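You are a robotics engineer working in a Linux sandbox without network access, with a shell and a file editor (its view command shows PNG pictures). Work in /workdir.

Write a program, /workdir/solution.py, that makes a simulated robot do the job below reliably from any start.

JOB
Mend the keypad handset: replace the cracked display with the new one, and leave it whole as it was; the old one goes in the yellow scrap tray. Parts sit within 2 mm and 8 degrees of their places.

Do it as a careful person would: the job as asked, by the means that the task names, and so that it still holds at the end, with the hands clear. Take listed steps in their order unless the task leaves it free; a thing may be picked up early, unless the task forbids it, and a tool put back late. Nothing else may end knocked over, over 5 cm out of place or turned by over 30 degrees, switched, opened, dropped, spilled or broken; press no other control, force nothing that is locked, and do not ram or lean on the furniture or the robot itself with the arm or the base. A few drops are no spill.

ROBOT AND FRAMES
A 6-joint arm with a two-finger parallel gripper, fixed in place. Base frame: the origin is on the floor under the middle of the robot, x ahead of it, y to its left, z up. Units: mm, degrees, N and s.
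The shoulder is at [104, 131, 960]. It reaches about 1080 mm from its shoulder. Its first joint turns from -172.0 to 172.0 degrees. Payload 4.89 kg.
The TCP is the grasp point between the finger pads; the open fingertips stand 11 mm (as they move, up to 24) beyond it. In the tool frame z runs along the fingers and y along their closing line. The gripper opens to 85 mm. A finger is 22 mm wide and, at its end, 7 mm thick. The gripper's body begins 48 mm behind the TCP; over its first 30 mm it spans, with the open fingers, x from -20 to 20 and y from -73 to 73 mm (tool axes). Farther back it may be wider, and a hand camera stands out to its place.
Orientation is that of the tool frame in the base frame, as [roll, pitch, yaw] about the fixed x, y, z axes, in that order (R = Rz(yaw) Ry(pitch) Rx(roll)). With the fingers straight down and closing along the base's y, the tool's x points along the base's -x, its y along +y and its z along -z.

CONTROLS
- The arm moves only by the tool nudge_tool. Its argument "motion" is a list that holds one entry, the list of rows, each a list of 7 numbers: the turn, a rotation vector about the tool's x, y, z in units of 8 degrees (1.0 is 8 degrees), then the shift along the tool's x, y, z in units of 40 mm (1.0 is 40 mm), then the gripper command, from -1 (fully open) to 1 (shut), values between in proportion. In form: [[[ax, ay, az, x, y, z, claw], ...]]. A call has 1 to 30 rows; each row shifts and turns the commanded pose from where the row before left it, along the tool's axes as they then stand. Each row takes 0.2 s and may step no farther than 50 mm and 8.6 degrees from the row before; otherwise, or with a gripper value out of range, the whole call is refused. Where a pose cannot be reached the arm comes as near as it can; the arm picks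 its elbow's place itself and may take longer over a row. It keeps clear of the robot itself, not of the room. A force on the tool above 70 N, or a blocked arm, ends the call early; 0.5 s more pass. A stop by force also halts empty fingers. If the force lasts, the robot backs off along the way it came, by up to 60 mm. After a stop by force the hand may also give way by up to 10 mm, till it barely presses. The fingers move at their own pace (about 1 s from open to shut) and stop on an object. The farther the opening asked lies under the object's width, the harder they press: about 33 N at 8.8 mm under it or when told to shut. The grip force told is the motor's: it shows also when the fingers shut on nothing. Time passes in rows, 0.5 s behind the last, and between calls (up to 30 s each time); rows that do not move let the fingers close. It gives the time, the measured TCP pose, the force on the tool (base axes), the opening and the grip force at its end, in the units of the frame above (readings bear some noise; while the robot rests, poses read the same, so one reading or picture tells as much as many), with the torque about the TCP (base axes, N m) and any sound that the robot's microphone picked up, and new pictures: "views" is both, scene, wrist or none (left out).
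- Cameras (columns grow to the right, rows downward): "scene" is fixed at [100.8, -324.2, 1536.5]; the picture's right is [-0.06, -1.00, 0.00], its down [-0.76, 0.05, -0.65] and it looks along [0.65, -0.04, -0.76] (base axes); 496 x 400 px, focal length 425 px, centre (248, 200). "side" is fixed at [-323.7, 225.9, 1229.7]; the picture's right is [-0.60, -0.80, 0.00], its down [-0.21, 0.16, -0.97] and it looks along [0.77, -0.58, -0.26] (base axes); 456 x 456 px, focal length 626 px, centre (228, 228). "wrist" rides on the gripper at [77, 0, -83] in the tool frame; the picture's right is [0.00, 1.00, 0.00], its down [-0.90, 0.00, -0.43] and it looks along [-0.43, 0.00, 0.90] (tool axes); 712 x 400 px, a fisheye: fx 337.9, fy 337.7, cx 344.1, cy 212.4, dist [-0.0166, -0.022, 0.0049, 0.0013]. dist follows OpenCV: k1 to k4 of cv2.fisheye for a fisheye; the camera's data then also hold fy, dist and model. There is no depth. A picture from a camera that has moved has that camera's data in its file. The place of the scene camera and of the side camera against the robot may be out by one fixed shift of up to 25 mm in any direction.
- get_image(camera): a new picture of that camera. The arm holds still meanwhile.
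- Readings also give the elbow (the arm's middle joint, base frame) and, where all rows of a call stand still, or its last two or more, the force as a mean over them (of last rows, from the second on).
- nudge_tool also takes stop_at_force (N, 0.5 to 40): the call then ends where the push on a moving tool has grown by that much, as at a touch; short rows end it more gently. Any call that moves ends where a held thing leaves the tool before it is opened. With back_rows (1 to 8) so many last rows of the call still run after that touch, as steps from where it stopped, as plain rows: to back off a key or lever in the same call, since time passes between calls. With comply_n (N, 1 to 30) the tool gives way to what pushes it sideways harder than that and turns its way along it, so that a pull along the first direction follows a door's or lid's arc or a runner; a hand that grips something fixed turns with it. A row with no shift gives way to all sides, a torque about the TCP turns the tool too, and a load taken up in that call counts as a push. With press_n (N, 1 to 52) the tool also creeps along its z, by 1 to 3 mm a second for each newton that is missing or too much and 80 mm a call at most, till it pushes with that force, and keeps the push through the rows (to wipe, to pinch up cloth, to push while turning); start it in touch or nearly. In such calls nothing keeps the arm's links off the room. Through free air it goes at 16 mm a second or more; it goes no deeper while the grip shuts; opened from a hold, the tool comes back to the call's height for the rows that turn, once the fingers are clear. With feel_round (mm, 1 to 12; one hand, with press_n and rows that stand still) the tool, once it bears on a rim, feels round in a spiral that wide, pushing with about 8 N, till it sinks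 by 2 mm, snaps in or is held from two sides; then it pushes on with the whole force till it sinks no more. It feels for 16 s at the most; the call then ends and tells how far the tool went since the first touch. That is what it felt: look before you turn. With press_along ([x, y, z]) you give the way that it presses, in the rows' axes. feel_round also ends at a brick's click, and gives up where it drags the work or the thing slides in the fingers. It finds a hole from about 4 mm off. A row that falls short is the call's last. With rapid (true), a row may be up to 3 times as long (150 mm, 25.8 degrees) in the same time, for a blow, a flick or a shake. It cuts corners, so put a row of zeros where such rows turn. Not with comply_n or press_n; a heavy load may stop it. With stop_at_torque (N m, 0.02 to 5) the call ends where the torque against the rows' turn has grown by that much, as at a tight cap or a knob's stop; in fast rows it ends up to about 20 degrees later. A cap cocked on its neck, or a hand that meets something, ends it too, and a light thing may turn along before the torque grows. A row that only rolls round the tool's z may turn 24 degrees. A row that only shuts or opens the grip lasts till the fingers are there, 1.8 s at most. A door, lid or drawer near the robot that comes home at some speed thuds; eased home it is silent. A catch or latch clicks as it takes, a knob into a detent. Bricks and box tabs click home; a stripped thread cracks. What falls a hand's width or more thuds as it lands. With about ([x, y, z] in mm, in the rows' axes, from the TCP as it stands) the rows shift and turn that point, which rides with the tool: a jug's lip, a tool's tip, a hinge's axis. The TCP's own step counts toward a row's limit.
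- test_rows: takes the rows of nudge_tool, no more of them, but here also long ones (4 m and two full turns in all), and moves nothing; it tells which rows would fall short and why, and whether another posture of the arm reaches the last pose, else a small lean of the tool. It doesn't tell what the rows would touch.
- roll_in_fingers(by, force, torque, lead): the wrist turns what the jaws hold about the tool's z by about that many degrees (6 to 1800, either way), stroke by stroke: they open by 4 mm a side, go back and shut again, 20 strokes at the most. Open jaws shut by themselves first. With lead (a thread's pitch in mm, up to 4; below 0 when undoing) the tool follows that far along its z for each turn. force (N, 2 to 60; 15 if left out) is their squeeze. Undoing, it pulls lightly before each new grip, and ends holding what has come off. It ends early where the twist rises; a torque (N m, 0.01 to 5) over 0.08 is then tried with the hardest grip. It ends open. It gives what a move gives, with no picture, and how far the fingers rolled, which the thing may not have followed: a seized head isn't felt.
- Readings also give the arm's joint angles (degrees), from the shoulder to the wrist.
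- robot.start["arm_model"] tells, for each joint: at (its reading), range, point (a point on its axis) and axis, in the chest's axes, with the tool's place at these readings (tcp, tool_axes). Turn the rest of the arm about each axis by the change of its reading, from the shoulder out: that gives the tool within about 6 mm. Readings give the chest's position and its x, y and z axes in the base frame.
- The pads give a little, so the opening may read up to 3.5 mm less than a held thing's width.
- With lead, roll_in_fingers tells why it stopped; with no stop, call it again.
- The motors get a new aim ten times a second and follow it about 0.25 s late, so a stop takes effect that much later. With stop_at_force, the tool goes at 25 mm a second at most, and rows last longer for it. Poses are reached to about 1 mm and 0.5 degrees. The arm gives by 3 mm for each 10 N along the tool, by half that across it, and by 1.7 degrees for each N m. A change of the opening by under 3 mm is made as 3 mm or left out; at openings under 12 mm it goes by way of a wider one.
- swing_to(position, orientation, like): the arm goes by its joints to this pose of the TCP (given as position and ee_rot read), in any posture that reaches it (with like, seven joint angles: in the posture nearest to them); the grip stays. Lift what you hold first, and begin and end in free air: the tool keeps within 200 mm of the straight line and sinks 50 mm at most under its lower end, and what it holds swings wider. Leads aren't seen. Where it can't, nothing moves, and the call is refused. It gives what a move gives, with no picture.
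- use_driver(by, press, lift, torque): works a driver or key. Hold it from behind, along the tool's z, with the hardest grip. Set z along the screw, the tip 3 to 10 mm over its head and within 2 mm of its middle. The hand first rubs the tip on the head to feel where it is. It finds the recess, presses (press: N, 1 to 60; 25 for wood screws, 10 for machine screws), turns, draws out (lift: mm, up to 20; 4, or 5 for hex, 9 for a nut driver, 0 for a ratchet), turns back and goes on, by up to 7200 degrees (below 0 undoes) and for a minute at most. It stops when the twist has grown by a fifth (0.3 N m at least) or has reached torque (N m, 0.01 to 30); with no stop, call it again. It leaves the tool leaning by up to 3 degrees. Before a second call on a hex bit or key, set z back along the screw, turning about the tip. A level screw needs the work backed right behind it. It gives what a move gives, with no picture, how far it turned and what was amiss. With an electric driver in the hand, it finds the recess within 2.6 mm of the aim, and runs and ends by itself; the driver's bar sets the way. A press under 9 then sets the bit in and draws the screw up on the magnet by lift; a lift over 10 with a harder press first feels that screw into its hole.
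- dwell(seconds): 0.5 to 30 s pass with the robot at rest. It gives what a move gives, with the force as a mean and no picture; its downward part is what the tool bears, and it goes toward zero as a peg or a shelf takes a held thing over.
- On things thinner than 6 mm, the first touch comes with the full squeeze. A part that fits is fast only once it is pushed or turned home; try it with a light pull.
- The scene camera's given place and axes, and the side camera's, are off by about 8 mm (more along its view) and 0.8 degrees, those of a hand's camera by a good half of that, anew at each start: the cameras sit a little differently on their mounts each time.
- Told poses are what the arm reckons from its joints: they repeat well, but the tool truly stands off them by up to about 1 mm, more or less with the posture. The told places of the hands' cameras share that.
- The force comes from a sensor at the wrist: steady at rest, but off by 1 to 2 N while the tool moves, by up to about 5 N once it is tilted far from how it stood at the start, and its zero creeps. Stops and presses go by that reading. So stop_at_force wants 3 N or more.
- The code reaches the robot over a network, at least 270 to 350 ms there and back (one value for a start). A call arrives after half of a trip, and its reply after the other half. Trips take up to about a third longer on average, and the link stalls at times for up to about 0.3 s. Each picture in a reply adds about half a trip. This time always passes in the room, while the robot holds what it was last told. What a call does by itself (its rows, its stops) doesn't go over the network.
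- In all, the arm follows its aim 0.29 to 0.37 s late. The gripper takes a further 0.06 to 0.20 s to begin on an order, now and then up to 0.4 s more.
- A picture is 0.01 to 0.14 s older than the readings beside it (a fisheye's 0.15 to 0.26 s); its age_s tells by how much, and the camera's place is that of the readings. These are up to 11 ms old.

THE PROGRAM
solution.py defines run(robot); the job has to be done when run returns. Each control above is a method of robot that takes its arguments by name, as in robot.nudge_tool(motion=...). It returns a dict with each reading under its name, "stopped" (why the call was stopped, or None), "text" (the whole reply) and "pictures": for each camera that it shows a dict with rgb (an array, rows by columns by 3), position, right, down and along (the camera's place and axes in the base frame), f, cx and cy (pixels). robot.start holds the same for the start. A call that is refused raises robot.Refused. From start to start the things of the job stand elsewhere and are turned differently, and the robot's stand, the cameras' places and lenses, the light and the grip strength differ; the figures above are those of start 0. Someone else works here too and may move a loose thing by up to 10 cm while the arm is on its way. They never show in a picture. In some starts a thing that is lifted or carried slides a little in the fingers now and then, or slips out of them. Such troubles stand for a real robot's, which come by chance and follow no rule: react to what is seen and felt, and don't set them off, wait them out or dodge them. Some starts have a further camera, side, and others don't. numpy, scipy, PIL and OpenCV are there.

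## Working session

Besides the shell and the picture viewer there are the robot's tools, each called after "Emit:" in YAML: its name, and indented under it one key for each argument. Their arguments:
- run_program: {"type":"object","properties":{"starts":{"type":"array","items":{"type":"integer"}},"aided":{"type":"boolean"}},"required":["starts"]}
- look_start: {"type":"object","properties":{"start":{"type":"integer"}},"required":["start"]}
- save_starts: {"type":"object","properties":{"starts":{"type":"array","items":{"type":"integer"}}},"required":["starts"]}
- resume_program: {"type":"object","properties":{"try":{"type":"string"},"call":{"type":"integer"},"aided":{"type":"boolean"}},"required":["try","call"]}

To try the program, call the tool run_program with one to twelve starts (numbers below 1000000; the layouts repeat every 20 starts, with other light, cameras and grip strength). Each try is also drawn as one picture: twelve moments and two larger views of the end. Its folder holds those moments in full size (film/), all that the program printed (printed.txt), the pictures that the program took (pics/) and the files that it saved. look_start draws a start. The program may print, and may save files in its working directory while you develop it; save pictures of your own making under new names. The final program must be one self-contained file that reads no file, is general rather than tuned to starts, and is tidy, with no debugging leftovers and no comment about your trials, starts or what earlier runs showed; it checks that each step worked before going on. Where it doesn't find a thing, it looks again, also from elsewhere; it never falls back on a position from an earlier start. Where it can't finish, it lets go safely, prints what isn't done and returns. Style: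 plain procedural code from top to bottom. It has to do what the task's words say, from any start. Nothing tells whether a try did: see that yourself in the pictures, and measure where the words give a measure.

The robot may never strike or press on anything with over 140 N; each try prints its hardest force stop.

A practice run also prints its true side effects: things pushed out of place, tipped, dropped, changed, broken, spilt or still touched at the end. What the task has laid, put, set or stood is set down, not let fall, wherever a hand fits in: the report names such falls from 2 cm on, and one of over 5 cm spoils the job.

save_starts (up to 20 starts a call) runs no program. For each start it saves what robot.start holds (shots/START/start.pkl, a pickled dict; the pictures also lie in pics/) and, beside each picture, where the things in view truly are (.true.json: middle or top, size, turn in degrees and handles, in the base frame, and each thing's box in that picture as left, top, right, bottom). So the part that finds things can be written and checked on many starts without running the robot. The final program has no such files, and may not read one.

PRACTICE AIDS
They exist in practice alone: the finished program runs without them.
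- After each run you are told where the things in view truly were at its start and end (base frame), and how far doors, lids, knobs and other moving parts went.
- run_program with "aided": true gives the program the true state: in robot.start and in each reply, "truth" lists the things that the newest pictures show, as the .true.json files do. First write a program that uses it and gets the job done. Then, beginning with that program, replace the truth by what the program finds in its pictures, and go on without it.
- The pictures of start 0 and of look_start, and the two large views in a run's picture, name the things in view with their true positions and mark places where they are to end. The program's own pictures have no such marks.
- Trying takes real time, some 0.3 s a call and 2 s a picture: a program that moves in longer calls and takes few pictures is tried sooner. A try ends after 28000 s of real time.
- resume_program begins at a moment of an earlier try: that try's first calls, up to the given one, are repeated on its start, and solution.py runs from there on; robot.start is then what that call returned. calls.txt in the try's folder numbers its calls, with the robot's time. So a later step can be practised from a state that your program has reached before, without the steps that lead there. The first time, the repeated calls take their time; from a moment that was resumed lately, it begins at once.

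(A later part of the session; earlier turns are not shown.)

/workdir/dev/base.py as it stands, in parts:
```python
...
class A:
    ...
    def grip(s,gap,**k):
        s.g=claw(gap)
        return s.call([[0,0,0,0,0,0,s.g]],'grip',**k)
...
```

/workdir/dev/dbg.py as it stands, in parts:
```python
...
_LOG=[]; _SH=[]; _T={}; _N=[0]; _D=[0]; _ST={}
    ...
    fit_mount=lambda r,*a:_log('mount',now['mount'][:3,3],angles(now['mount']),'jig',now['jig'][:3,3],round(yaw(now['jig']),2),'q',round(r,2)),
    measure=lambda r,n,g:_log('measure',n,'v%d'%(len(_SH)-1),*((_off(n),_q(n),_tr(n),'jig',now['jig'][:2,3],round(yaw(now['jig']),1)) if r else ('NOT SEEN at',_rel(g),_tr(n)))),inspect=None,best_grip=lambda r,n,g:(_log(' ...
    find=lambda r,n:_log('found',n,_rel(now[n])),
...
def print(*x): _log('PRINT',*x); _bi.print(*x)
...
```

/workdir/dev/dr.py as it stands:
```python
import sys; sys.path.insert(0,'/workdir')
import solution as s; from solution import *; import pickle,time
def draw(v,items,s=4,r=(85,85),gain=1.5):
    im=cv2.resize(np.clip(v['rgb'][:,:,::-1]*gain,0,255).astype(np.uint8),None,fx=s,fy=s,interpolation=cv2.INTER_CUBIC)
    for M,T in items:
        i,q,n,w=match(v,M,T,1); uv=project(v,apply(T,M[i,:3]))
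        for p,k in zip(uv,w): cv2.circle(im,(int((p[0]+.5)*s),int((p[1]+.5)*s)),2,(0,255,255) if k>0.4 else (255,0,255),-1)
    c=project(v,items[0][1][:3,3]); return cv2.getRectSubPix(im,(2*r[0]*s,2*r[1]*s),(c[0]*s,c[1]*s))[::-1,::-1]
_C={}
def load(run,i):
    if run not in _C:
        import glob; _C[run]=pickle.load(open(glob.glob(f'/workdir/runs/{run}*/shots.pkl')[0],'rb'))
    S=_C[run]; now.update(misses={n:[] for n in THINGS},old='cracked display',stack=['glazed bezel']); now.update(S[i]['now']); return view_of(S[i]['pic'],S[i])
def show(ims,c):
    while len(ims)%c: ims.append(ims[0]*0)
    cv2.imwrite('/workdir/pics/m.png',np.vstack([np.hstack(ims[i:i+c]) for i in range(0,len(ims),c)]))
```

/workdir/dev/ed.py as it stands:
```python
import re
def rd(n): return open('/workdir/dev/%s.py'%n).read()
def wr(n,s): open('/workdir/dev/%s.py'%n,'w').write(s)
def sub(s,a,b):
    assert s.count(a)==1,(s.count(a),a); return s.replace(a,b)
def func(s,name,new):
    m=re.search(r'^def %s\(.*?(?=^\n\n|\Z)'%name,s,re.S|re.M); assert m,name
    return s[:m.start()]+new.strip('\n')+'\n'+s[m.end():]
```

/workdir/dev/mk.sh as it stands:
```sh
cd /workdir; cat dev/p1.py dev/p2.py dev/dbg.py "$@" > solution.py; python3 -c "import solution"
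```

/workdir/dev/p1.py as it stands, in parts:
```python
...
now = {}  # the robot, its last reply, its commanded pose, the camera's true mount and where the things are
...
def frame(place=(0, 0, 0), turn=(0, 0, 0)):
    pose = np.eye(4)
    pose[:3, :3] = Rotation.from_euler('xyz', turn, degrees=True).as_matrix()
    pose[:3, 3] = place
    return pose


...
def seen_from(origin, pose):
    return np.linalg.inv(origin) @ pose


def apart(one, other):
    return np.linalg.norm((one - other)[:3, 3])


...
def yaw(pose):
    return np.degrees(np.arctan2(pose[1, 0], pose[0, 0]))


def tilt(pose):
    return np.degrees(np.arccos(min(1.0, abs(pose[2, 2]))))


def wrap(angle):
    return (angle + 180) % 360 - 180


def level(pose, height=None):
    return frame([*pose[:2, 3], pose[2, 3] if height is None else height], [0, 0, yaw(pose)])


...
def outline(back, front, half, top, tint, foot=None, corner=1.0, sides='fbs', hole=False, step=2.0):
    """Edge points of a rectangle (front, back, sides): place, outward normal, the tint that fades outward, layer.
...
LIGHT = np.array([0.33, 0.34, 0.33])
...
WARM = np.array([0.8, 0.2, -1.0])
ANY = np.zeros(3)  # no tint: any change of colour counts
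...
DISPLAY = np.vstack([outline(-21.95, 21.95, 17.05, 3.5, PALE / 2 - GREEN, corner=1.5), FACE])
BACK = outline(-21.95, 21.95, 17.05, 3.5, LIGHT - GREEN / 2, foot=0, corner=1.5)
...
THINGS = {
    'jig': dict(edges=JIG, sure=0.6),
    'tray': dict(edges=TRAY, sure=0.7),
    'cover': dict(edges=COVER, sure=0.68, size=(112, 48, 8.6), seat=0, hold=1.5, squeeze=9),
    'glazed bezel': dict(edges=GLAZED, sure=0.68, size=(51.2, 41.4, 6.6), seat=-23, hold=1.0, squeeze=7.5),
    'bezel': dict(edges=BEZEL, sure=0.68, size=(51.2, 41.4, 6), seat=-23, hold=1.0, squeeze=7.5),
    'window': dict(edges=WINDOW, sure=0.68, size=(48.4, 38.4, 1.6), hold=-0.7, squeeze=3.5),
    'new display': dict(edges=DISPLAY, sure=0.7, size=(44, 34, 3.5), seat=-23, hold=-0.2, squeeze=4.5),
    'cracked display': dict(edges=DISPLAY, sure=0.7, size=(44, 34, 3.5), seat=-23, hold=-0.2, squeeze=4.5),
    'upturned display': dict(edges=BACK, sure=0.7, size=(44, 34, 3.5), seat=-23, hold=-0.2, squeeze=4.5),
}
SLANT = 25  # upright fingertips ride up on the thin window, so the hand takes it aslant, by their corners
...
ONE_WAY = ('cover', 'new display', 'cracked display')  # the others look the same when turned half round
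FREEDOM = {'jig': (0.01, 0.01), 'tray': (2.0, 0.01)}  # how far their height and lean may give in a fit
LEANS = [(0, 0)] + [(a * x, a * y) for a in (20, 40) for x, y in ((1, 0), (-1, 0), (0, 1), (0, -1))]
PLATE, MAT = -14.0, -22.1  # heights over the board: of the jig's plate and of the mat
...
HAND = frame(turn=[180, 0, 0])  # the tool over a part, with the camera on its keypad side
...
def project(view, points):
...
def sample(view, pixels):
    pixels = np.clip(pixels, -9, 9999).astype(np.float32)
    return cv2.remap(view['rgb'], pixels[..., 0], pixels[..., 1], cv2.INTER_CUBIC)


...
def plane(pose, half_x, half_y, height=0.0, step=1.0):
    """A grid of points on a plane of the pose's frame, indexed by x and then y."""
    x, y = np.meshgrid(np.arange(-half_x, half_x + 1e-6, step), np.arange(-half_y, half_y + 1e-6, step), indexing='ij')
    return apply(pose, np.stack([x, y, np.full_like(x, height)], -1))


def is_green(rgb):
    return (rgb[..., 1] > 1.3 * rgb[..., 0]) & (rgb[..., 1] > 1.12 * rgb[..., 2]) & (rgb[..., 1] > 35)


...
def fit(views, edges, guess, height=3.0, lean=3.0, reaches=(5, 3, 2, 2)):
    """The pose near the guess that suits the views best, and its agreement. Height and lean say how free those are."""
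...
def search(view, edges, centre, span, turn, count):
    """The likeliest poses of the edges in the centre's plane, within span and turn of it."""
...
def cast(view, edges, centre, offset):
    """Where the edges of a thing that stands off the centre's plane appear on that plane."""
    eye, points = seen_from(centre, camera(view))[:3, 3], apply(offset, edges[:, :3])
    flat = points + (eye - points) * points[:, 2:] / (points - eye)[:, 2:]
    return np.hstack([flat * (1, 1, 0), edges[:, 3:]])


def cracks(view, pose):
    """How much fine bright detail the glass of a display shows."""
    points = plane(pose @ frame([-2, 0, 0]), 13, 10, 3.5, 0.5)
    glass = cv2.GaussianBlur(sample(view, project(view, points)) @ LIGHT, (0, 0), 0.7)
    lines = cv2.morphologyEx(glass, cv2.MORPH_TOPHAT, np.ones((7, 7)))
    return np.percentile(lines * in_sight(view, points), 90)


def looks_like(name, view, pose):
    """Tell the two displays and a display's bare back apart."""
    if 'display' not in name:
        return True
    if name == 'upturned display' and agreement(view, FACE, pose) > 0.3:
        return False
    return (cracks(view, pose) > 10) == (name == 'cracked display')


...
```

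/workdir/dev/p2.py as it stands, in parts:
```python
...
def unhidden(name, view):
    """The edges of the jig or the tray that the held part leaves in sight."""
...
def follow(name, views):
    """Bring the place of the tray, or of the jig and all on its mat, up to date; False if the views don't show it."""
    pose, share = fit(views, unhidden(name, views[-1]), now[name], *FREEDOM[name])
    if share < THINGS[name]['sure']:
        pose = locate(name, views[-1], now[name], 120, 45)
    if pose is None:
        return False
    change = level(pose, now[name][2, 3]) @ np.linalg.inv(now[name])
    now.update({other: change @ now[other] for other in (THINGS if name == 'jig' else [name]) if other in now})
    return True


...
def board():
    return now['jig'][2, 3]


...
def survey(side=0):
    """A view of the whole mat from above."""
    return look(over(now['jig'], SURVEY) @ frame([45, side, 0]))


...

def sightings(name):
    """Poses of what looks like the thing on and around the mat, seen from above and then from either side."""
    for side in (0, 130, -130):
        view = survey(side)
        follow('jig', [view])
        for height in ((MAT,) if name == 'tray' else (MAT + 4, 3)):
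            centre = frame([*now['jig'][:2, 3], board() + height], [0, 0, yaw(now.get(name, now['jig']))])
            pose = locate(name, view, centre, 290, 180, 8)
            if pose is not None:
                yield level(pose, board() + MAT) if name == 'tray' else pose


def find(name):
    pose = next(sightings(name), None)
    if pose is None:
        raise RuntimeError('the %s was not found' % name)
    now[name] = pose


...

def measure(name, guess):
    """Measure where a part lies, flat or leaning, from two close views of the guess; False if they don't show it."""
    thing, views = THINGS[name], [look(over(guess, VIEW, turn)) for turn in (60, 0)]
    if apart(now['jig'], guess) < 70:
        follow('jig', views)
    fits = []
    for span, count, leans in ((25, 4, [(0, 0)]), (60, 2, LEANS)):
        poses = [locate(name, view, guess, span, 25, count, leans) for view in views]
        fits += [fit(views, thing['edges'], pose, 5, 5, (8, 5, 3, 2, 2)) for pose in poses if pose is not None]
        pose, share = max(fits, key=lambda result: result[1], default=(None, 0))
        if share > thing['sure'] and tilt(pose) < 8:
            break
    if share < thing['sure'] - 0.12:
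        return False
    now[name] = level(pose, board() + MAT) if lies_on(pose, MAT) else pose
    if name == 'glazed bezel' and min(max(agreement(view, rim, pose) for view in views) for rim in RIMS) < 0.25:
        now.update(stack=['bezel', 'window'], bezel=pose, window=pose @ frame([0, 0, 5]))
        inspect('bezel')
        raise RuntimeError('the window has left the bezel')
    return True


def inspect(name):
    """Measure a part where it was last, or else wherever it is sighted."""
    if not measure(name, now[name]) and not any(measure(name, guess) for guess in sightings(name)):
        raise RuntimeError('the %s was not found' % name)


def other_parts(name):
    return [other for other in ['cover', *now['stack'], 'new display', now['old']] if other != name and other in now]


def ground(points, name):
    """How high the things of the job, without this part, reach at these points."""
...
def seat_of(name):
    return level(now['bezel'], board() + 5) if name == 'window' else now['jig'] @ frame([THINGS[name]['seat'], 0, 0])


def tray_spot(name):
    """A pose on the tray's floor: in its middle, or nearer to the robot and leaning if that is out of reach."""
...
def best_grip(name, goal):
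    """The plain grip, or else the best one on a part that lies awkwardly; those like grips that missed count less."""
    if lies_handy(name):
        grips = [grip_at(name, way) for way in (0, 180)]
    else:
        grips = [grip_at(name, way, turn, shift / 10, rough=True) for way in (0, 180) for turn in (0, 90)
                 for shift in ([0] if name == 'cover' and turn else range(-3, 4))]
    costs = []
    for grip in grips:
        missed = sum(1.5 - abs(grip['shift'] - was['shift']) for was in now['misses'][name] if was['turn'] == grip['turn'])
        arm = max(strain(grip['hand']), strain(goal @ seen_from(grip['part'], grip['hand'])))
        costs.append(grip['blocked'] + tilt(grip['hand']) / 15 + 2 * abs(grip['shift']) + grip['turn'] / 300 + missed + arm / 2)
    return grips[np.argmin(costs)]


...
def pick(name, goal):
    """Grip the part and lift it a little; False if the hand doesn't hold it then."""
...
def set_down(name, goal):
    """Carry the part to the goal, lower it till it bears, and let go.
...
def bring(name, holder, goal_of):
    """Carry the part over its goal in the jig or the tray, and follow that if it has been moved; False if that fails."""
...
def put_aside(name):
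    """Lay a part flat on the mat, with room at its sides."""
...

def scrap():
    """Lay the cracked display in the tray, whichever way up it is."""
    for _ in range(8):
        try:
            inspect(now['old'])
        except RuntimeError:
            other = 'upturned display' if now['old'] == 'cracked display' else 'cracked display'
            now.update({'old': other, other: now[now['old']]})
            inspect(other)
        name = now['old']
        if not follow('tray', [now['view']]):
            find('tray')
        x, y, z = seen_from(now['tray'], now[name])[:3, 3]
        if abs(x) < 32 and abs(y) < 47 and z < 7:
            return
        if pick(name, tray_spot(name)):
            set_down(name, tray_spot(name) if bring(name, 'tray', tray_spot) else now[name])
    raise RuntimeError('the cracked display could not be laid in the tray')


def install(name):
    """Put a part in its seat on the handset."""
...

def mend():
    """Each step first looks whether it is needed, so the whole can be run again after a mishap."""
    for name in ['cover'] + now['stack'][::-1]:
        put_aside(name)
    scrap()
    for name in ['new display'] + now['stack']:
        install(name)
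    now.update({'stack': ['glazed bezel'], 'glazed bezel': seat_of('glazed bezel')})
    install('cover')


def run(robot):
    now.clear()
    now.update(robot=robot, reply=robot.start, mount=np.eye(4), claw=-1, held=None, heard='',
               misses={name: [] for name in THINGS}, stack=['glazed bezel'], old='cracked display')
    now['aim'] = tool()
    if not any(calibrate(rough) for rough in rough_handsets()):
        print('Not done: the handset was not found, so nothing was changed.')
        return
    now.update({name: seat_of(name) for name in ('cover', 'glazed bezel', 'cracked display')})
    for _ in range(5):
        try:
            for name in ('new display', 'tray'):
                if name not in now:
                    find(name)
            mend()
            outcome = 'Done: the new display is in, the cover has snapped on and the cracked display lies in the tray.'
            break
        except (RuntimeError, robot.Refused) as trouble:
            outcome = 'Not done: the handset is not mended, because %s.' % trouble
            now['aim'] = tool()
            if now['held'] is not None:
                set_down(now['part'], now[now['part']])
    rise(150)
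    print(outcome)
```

View /workdir/pics/m.png

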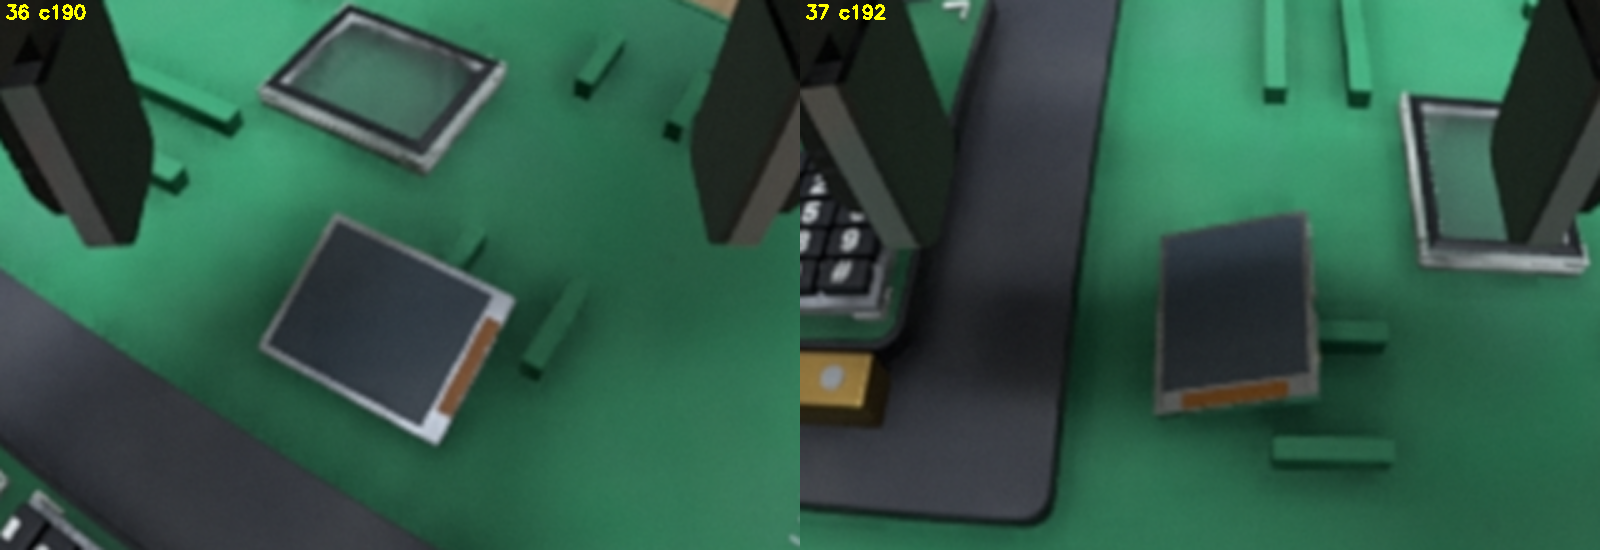

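```bash
cd /workdir/dev; python3 - <<'EOF'
from ed import *
p1=rd('p1'); p2=rd('p2')
p1=sub(p1,p1[p1.index("FACE = "):p1.index("TRAY = ")],'''DISPLAY = np.vstack([outline(-21.95, 21.95, 17.05, 3.5, ANY, corner=1.5), outline(-20.43, 17.44, 15.44, 3.5, -LIGHT),
                     outline(18.37, 21.77, 10.95, 3.6, WARM, step=1)])
''')
p1=sub(p1,"    'upturned display': dict(edges=BACK, sure=0.7, size=(44, 34, 3.5), seat=-23, hold=-0.2, squeeze=4.5),\n","")
p1=sub(p1,"'cracked display': dict(edges=DISPLAY, sure=0.7,","'cracked display': dict(edges=DISPLAY, sure=0.64,")
p1=func(p1,'looks_like','''
def looks_like(name, view, pose):
    """Tell the two displays apart."""
    return 'display' not in name or (cracks(view, pose) > 9) == (name == 'cracked display')
''')
p2=sub(p2,"def measure(name, guess):","def measure(name, guess, turns):")
p2=sub(p2,"for turn in (60, 0)]","for turn in turns]")
p2=func(p2,'inspect','''
def inspect(name):
    """Measure a part where it was last, or else wherever it is sighted; if need be from other sides, against glare."""
    for turns in ((60, 0), (-75, -25)):
        if measure(name, now[name], turns) or any(measure(name, guess, turns) for guess in sightings(name)):
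            return
    raise RuntimeError('the %s was not found' % name)
''')
p2=sub(p2,"'new display', now['old']]","'new display', 'cracked display']")
p2=func(p2,'scrap','''
def scrap():
    """Lay the cracked display in the tray."""
    name = 'cracked display'
    for _ in range(8):
        inspect(name)
        if not follow('tray', [now['view']]):
            find('tray')
        x, y, z = seen_from(now['tray'], now[name])[:3, 3]
        if abs(x) < 32 and abs(y) < 47 and z < 7:
            return
        if pick(name, tray_spot(name)):
            set_down(name, tray_spot(name) if bring(name, 'tray', tray_spot) else now[name])
    raise RuntimeError('the cracked display could not be laid in the tray')
''')
p2=func(p2,'mend','''
def mend():
    """Each step first looks whether it is needed, so the whole can be run again after a mishap; gives the outcome."""
    outcome = 'Done: the new display is in, the cover has snapped on and the cracked display lies in the tray.'
    for name in ['cover'] + now['stack'][::-1]:
        put_aside(name)
    try:
        scrap()
    except RuntimeError as trouble:
        if ground(now['cracked display'][:3, 3], 'cracked display') > board() - 1:
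            raise
        outcome = 'Not all done: the handset is mended, but %s.' % trouble
    for name in ['new display'] + now['stack']:
        install(name)
    now.update({'stack': ['glazed bezel'], 'glazed bezel': seat_of('glazed bezel')})
    install('cover')
    return outcome
''')
p2=sub(p2,"""            mend()
            outcome = 'Done: the new display is in, the cover has snapped on and the cracked display lies in the tray.'
""","""            outcome = mend()
""")
p2=sub(p2,", stack=['glazed bezel'], old='cracked display')",", stack=['glazed bezel'])")
p2=sub(p2,"""        missed = sum(1.5 - abs(grip['shift'] - was['shift']) for was in now['misses'][name] if was['turn'] == grip['turn'])
""","""        missed = sum(max(0.4, 2.2 - 6 * abs(grip['shift'] - was['shift']))
                     for was in now['misses'][name] if was['turn'] == grip['turn'])
""")
wr('p1',p1); wr('p2',p2)
d=rd('dbg'); d=sub(d,"measure=lambda r,n,g:","measure=lambda r,n,g,t:"); wr('dbg',d)
EOF
sh mk.sh; cat > t11.py <<'EOF'
from dr import *
import dr
# best false / true candidates in surveys and close views
def cands(v,centre,span,turn,count,leans):
    G=[]
    for lean in [frame(turn=[*l,0]) for l in leans]:
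        G+=[p@lean for p in search(v,cast(v,DISPLAY,level(centre),lean),level(centre),span,turn,count)]
    return [(p,q,cracks(v,p)) for p,q in (fit([v],DISPLAY,g,6,5) for g in G)]
def job(a):
    run,i,kind=a; v=load(run,i); out=[]
    if kind=='s': R=[c for h in (MAT+4,3) for c in cands(v,now['jig']@frame([0,0,h]),290,180,8,[(0,0)])]
    else: R=cands(v,level(v['tool']@HAND,board()-8),60,25,2,LEANS)
    seen=[]
    for p,q,c in sorted(R,key=lambda r:-r[1]):
        x=seen_from(now['jig'],p)
        if any(np.linalg.norm(x[:2,3]-y)<8 for y in seen) or not -9<p[2,3]-ground(plane(p,6,6,step=6),'new display').min()<30: continue
        seen.append(x[:2,3]); out.append('(%.0f,%.0f,%.0f) q%.2f c%.0f'%(*x[:3,3],q,c))
    return '%s %d %s '%(run[4:],i,kind)+' '.join(out[:5])
C=[('027_start112',28,'s'),('027_start112',29,'s'),('027_start116',28,'s'),('027_start116',29,'s'),('027_start117',26,'s'),('027_start117',30,'s'),('026_start29',46,'s'),('026_start25',8,'s'),
('026_start25',14,'c'),('026_start25',15,'c'),('026_start25',29,'c'),('026_start25',30,'c'),('026_start25',35,'c'),('026_start29',44,'c'),('026_start29',47,'c'),('027_start116',27,'c')]
from multiprocessing import Pool
for r in Pool(2).map(job,C): print(r)
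EOF
time python3 t11.py
```

```text
start112 28 s (55,108,-10) q0.72 c1 (-60,-101,-11) q0.68 c1 (-7,-96,4) q0.58 c1 (3,-96,3) q0.58 c1
start112 29 s (55,113,-21) q0.81 c1 (74,-155,-13) q0.80 c9 (110,135,3) q0.73 c1 (111,158,-23) q0.72 c1 (-65,-101,-18) q0.68 c1
start116 28 s (3,-74,-11) q0.77 c9 (56,109,-11) q0.68 c3 (-15,-175,-8) q0.65 c2 (-59,-100,-11) q0.65 c3 (-8,-169,2) q0.63 c2
start116 29 s (55,112,-21) q0.80 c2 (56,103,-7) q0.76 c2 (-13,-180,-11) q0.65 c3 (10,-77,6) q0.62 c9 (-60,-103,-17) q0.62 c2
start117 26 s (47,-135,-22) q0.81 c10 (10,140,8) q0.69 c3 (56,109,-10) q0.69 c2 (1,149,-10) q0.65 c3 (-6,-93,7) q0.59 c2
start117 30 s (47,-143,-23) q0.88 c8 (57,110,-9) q0.80 c2 (-46,-86,12) q0.64 c3 (4,-87,5) q0.63 c2 (-9,-93,-1) q0.55 c2
start29 46 s (-22,-0,3) q0.89 c2 (-11,99,-3) q0.75 c2 (-54,-97,-5) q0.61 c2 (-7,-94,7) q0.60 c2 (1,-94,4) q0.55 c1
start25 8 s (56,109,-14) q0.97 c1 (-259,-52,-20) q0.75 c7 (-269,57,1) q0.68 c7 (-26,1,3) q0.66 c8 (30,-3,1) q0.51 c29
start25 14 c (-70,8,-16) q0.40 c3 (-59,-1,4) q0.35 c2 (-8,-61,0) q0.11 c1
start25 15 c (-25,1,1) q0.41 c7 (-69,35,-9) q0.34 c1 (-22,8,-2) q0.26 c8
start25 29 c (4,146,-7) q0.46 c1 (-14,150,-19) q0.37 c1 (-60,189,-24) q0.27 c1 (-36,136,2) q0.25 c1 (-47,110,-26) q0.23 c1
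start25 30 c (4,150,-8) q0.57 c1 (1,158,-10) q0.28 c1 (14,150,-9) q0.27 c1
start25 35 c (-9,-110,-3) q0.38 c1 (-70,-110,-5) q0.32 c1 (-9,-118,1) q0.28 c1 (-1,-105,-5) q0.21 c6 (-13,-103,-14) q0.20 c1
start29 44 c (-12,-125,-12) q0.55 c2 (-9,-115,-5) q0.54 c2 (47,-195,1) q0.40 c2 (48,-209,-3) q0.35 c2 (-13,-106,-13) q0.28 c2
start29 47 c (-59,104,-14) q0.38 c2 (-18,102,-12) q0.34 c2 (-5,100,9) q0.30 c14 (-50,109,-3) q0.24 c3 (-55,95,-16) q0.21 c3
start116 27 c (2,-76,-15) q0.66 c17 (13,-76,3) q0.61 c17 (-56,-102,-17) q0.47 c2 (15,-108,-9) q0.42 c2 (-2,-108,-11) q0.41 c2
real	0m43.497s
user	1m22.916s
sys	0m1.490s
```

```bash
cd /workdir/dev; python3 - <<'EOF'
from ed import *
p1=rd('p1'); p2=rd('p2')
p1=sub(p1,"'new display': dict(edges=DISPLAY, sure=0.7,","'new display': dict(edges=DISPLAY, sure=0.64,")
p1=sub(p1,"(cracks(view, pose) > 9)","(cracks(view, pose) > 6)")
p2=func(p2,'locate','''
def locate(name, view, centres, span, turn, count=4, leans=((0, 0),)):
    """Poses of what looks like the thing, within span and turn of the centres and at about one of the leans.

    The likeliest comes first.
    """
    thing, guesses, finds = THINGS[name], list(centres), []
    for centre in map(level, centres):
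        for lean in [frame(turn=[*lean, 0]) for lean in leans]:
            edges = cast(view, thing['edges'], centre, lean) if tilt(lean) else thing['edges']
            guesses += [pose @ lean for pose in search(view, edges, centre, span, turn, count)]
    for guess in guesses:
        pose, share = fit([view], thing['edges'], guess, *FREEDOM.get(name, (6.0, 5.0)))
        rests = name in FREEDOM or -9 < pose[2, 3] - ground(plane(pose, 6, 6, step=6), name).min() < 30
        if name not in ONE_WAY and abs(wrap(yaw(pose) - yaw(centres[0]))) > 90:
            pose = pose @ frame(turn=[0, 0, 180])
        if share > thing['sure'] and rests and looks_like(name, view, pose):
            finds.append((share, pose))
    return [pose for _, pose in sorted(finds, key=lambda find: -find[0])]
''')
p2=sub(p2,'''    pose, share = fit(views, unhidden(name, views[-1]), now[name], *FREEDOM[name])
    if share < THINGS[name]['sure']:
        pose = locate(name, views[-1], now[name], 120, 45)
    if pose is None:
        return False
    change = level(pose, now[name][2, 3]) @ np.linalg.inv(now[name])
''','''    pose, share = fit(views, unhidden(name, views[-1]), now[name], *FREEDOM[name])
    poses = [pose] if share > THINGS[name]['sure'] else locate(name, views[-1], [now[name]], 120, 45)
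    if not poses:
        return False
    change = level(poses[0], now[name][2, 3]) @ np.linalg.inv(now[name])
''')
p2=func(p2,'sightings','''
def sightings(name):
    """Poses of what looks like the thing on and beside the mat, seen from above and then from either side."""
    given = []
    for side in (0, 130, -130):
        view, most = survey(side), len(given) + 3
        follow('jig', [view])
        centres = [frame([*now['jig'][:2, 3], board() + height], [0, 0, yaw(now.get(name, now['jig']))])
                   for height in ([MAT] if name == 'tray' else [MAT + 4, 3])]
        for pose in locate(name, view, centres, 290, 180, 8):
            by_mat = is_green(sample(view, project(view, plane(level(pose), 75, 75, step=5)))).mean() > 0.08
            if by_mat and len(given) < most and all(apart(level(pose, 0), other) > 12 for other in given):
                given.append(level(pose, 0))
                yield level(pose, board() + MAT) if name == 'tray' else pose
''')
p2=sub(p2,'''        poses = [locate(name, view, guess, span, 25, count, leans) for view in views]
        fits += [fit(views, thing['edges'], pose, 5, 5, (8, 5, 3, 2, 2)) for pose in poses if pose is not None]
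''','''        poses = [pose for view in views for pose in locate(name, view, [guess], span, 25, count, leans)[:1]]
        fits += [fit(views, thing['edges'], pose, 5, 5, (8, 5, 3, 2, 2)) for pose in poses]
''')
wr('p1',p1); wr('p2',p2)
EOF
sh mk.sh; cat > t12.py <<'EOF'
from dr import *
import dr
def job(a):
    run,i,name=a; V=[load(run,i),load(run,i+1)]; it=iter(V); s.look=lambda p=None: next(it); s._SH[:]=dr._C[run][:i+2]; s._LOG.clear()
    try: s.measure(name,now[name],(60,0))
    except RuntimeError as e: pass
    return run+' '+s._LOG[-1][:110]
def job2(a):
    run,i,name=a; V=[load(run,i+k) for k in range(3)][:2]+[load(run,i+1)]; it=iter(V); s.survey=lambda side=0: next(it)
    return run+' '+name+' '+' | '.join(str(seen_from(now['jig'],p)[:3,3].round()) for p in s.sightings(name))
from multiprocessing import Pool
P=Pool(2); c='cracked display'
for r in P.map(job,[('027_start112',26,c),('027_start116',26,c),('027_start117',24,c),('027_start114',30,c),('027_start115',21,c)]): print(r)
for r in P.map(job2,[('027_start112',28,c),('027_start116',28,c),('027_start117',26,c),('027_start116',28,'new display'),('027_start116',28,'tray'),('027_start116',28,'glazed bezel'),('027_start116',28,'cover'),('027_start116',28,'window')]): print(r)
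EOF
time python3 t12.py
```

```text
027_start112 measure cracked display v27 [  97.41 -155.06  -18.94] [ 0.25 -1.19 -0.53] q [0.73 0.75] cr 19  jig [ 635.   -5
027_start116 measure cracked display v27 [ 25.16 -76.4  -14.25] [-23.88   0.05  -0.01] q [0.73 0.68] cr 17  jig [ 585.32 -4
027_start117 measure cracked display v25 [  75.07 -130.66  -11.14] [ 1.09 19.72  2.31] q [0.72 0.62] cr 27  jig [ 634.9  -5
027_start114 measure cracked display v31 [ 35.18 -99.44 -10.32] [-13.4  -16.56  24.5 ] q [0.88 0.91] cr 13  jig [ 635.3  -4
027_start115 measure cracked display v22 [  98.29 -154.51  -18.49] [-0.04 -0.47 -0.21] q [0.76 0.8 ] cr 22  jig [ 635.1 -47
027_start112 cracked display [  75. -158.  -26.]
027_start116 cracked display [  4. -75. -11.]
027_start117 cracked display [  46. -138.  -27.] | [59. 89.  8.]
027_start116 new display [ 56. 108. -10.] | [ -64. -103.  -17.] | [ -13. -180.  -11.]
027_start116 tray [  76. -155.  -22.]
027_start116 glazed bezel [ -21. -183.  -22.]
027_start116 cover [ -42. -105.  -29.]
027_start116 window [ -22. -184.  -18.]
real	2m1.343s
user	3m28.782s
sys	0m2.535s
```

```bash
cd /workdir && ls dev runs | head -100 && wc dev/p1.py dev/p2.py dev/dbg.py && cat dev/mk.sh dev/x6.py dev/sum.sh
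```

```text
dev:
base.py
core.py
crop.py
dbg.py
dims.py
dims2.py
dims3.py
dr.py
e1.py
e10.py
e11.py
e2.py
e3.py
e4.py
e5.py
e6.py
e7.py
e8.py
e9.py
ed.py
emb.py
fit.py
foc.py
geo.py
m.py
mk.sh
mount.pkl
p1.py
p1_b.py
p1_old.py
p2.py
p2_b.py
p2_old.py
sheet.py
state.py
sum.sh
t1.py
t10.py
t11.py
t12.py
t2.py
t3.py
t4.py
t5.py
t6.py
t7.py
t8.py
t9.py
vis.py
x1.py
x2.py
x3.py
x4.py
x5.py
x6.py

runs:
002_start0
003_start0
004_start0
005_start0
006_start0
007_start0
008_start0
009_start0
010_start0
011_start0
012_start1
012_start2
012_start3
012_start4
012_start5
012_start6
012_start7
012_start8
013_start0
014_start2
014_start7
015_start7
016_start7
017_start7
018_start2
019_start2
020_start21
020_start22
020_start23
020_start24
021_start24
022_start24
023_start22
024_start22
025_start24
026_start25
026_start26
026_start27
026_start28
026_start29
026_start30
027_start102
  333  2358 17073 dev/p1.py
  652  3882 29530 dev/p2.py
   78   379  5230 dev/dbg.py
 1063  6619 51833 total
cd /workdir; cat dev/p1.py dev/p2.py dev/dbg.py "$@" > solution.py; python3 -c "import solution"

def _exp(robot):
    _DROP[0]=0.3; _CAP[0]=2000; _DROP[1]=np.random.default_rng(int(robot.start['pictures']['wrist']['rgb'].sum())%100000)
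    _run(robot)
for d in runs/$1*; do echo "== $d"; grep -h "ERROR\|FAILED\|LOST\|NOT SEEN\|left the tool\|SIMUL\|grip:\|not followed\|held False\|PRINT\|END\|Error" $d/log.txt | sed 's/^ *//' | cut -c1-${2:-120} | head -${3:-25}; done
```

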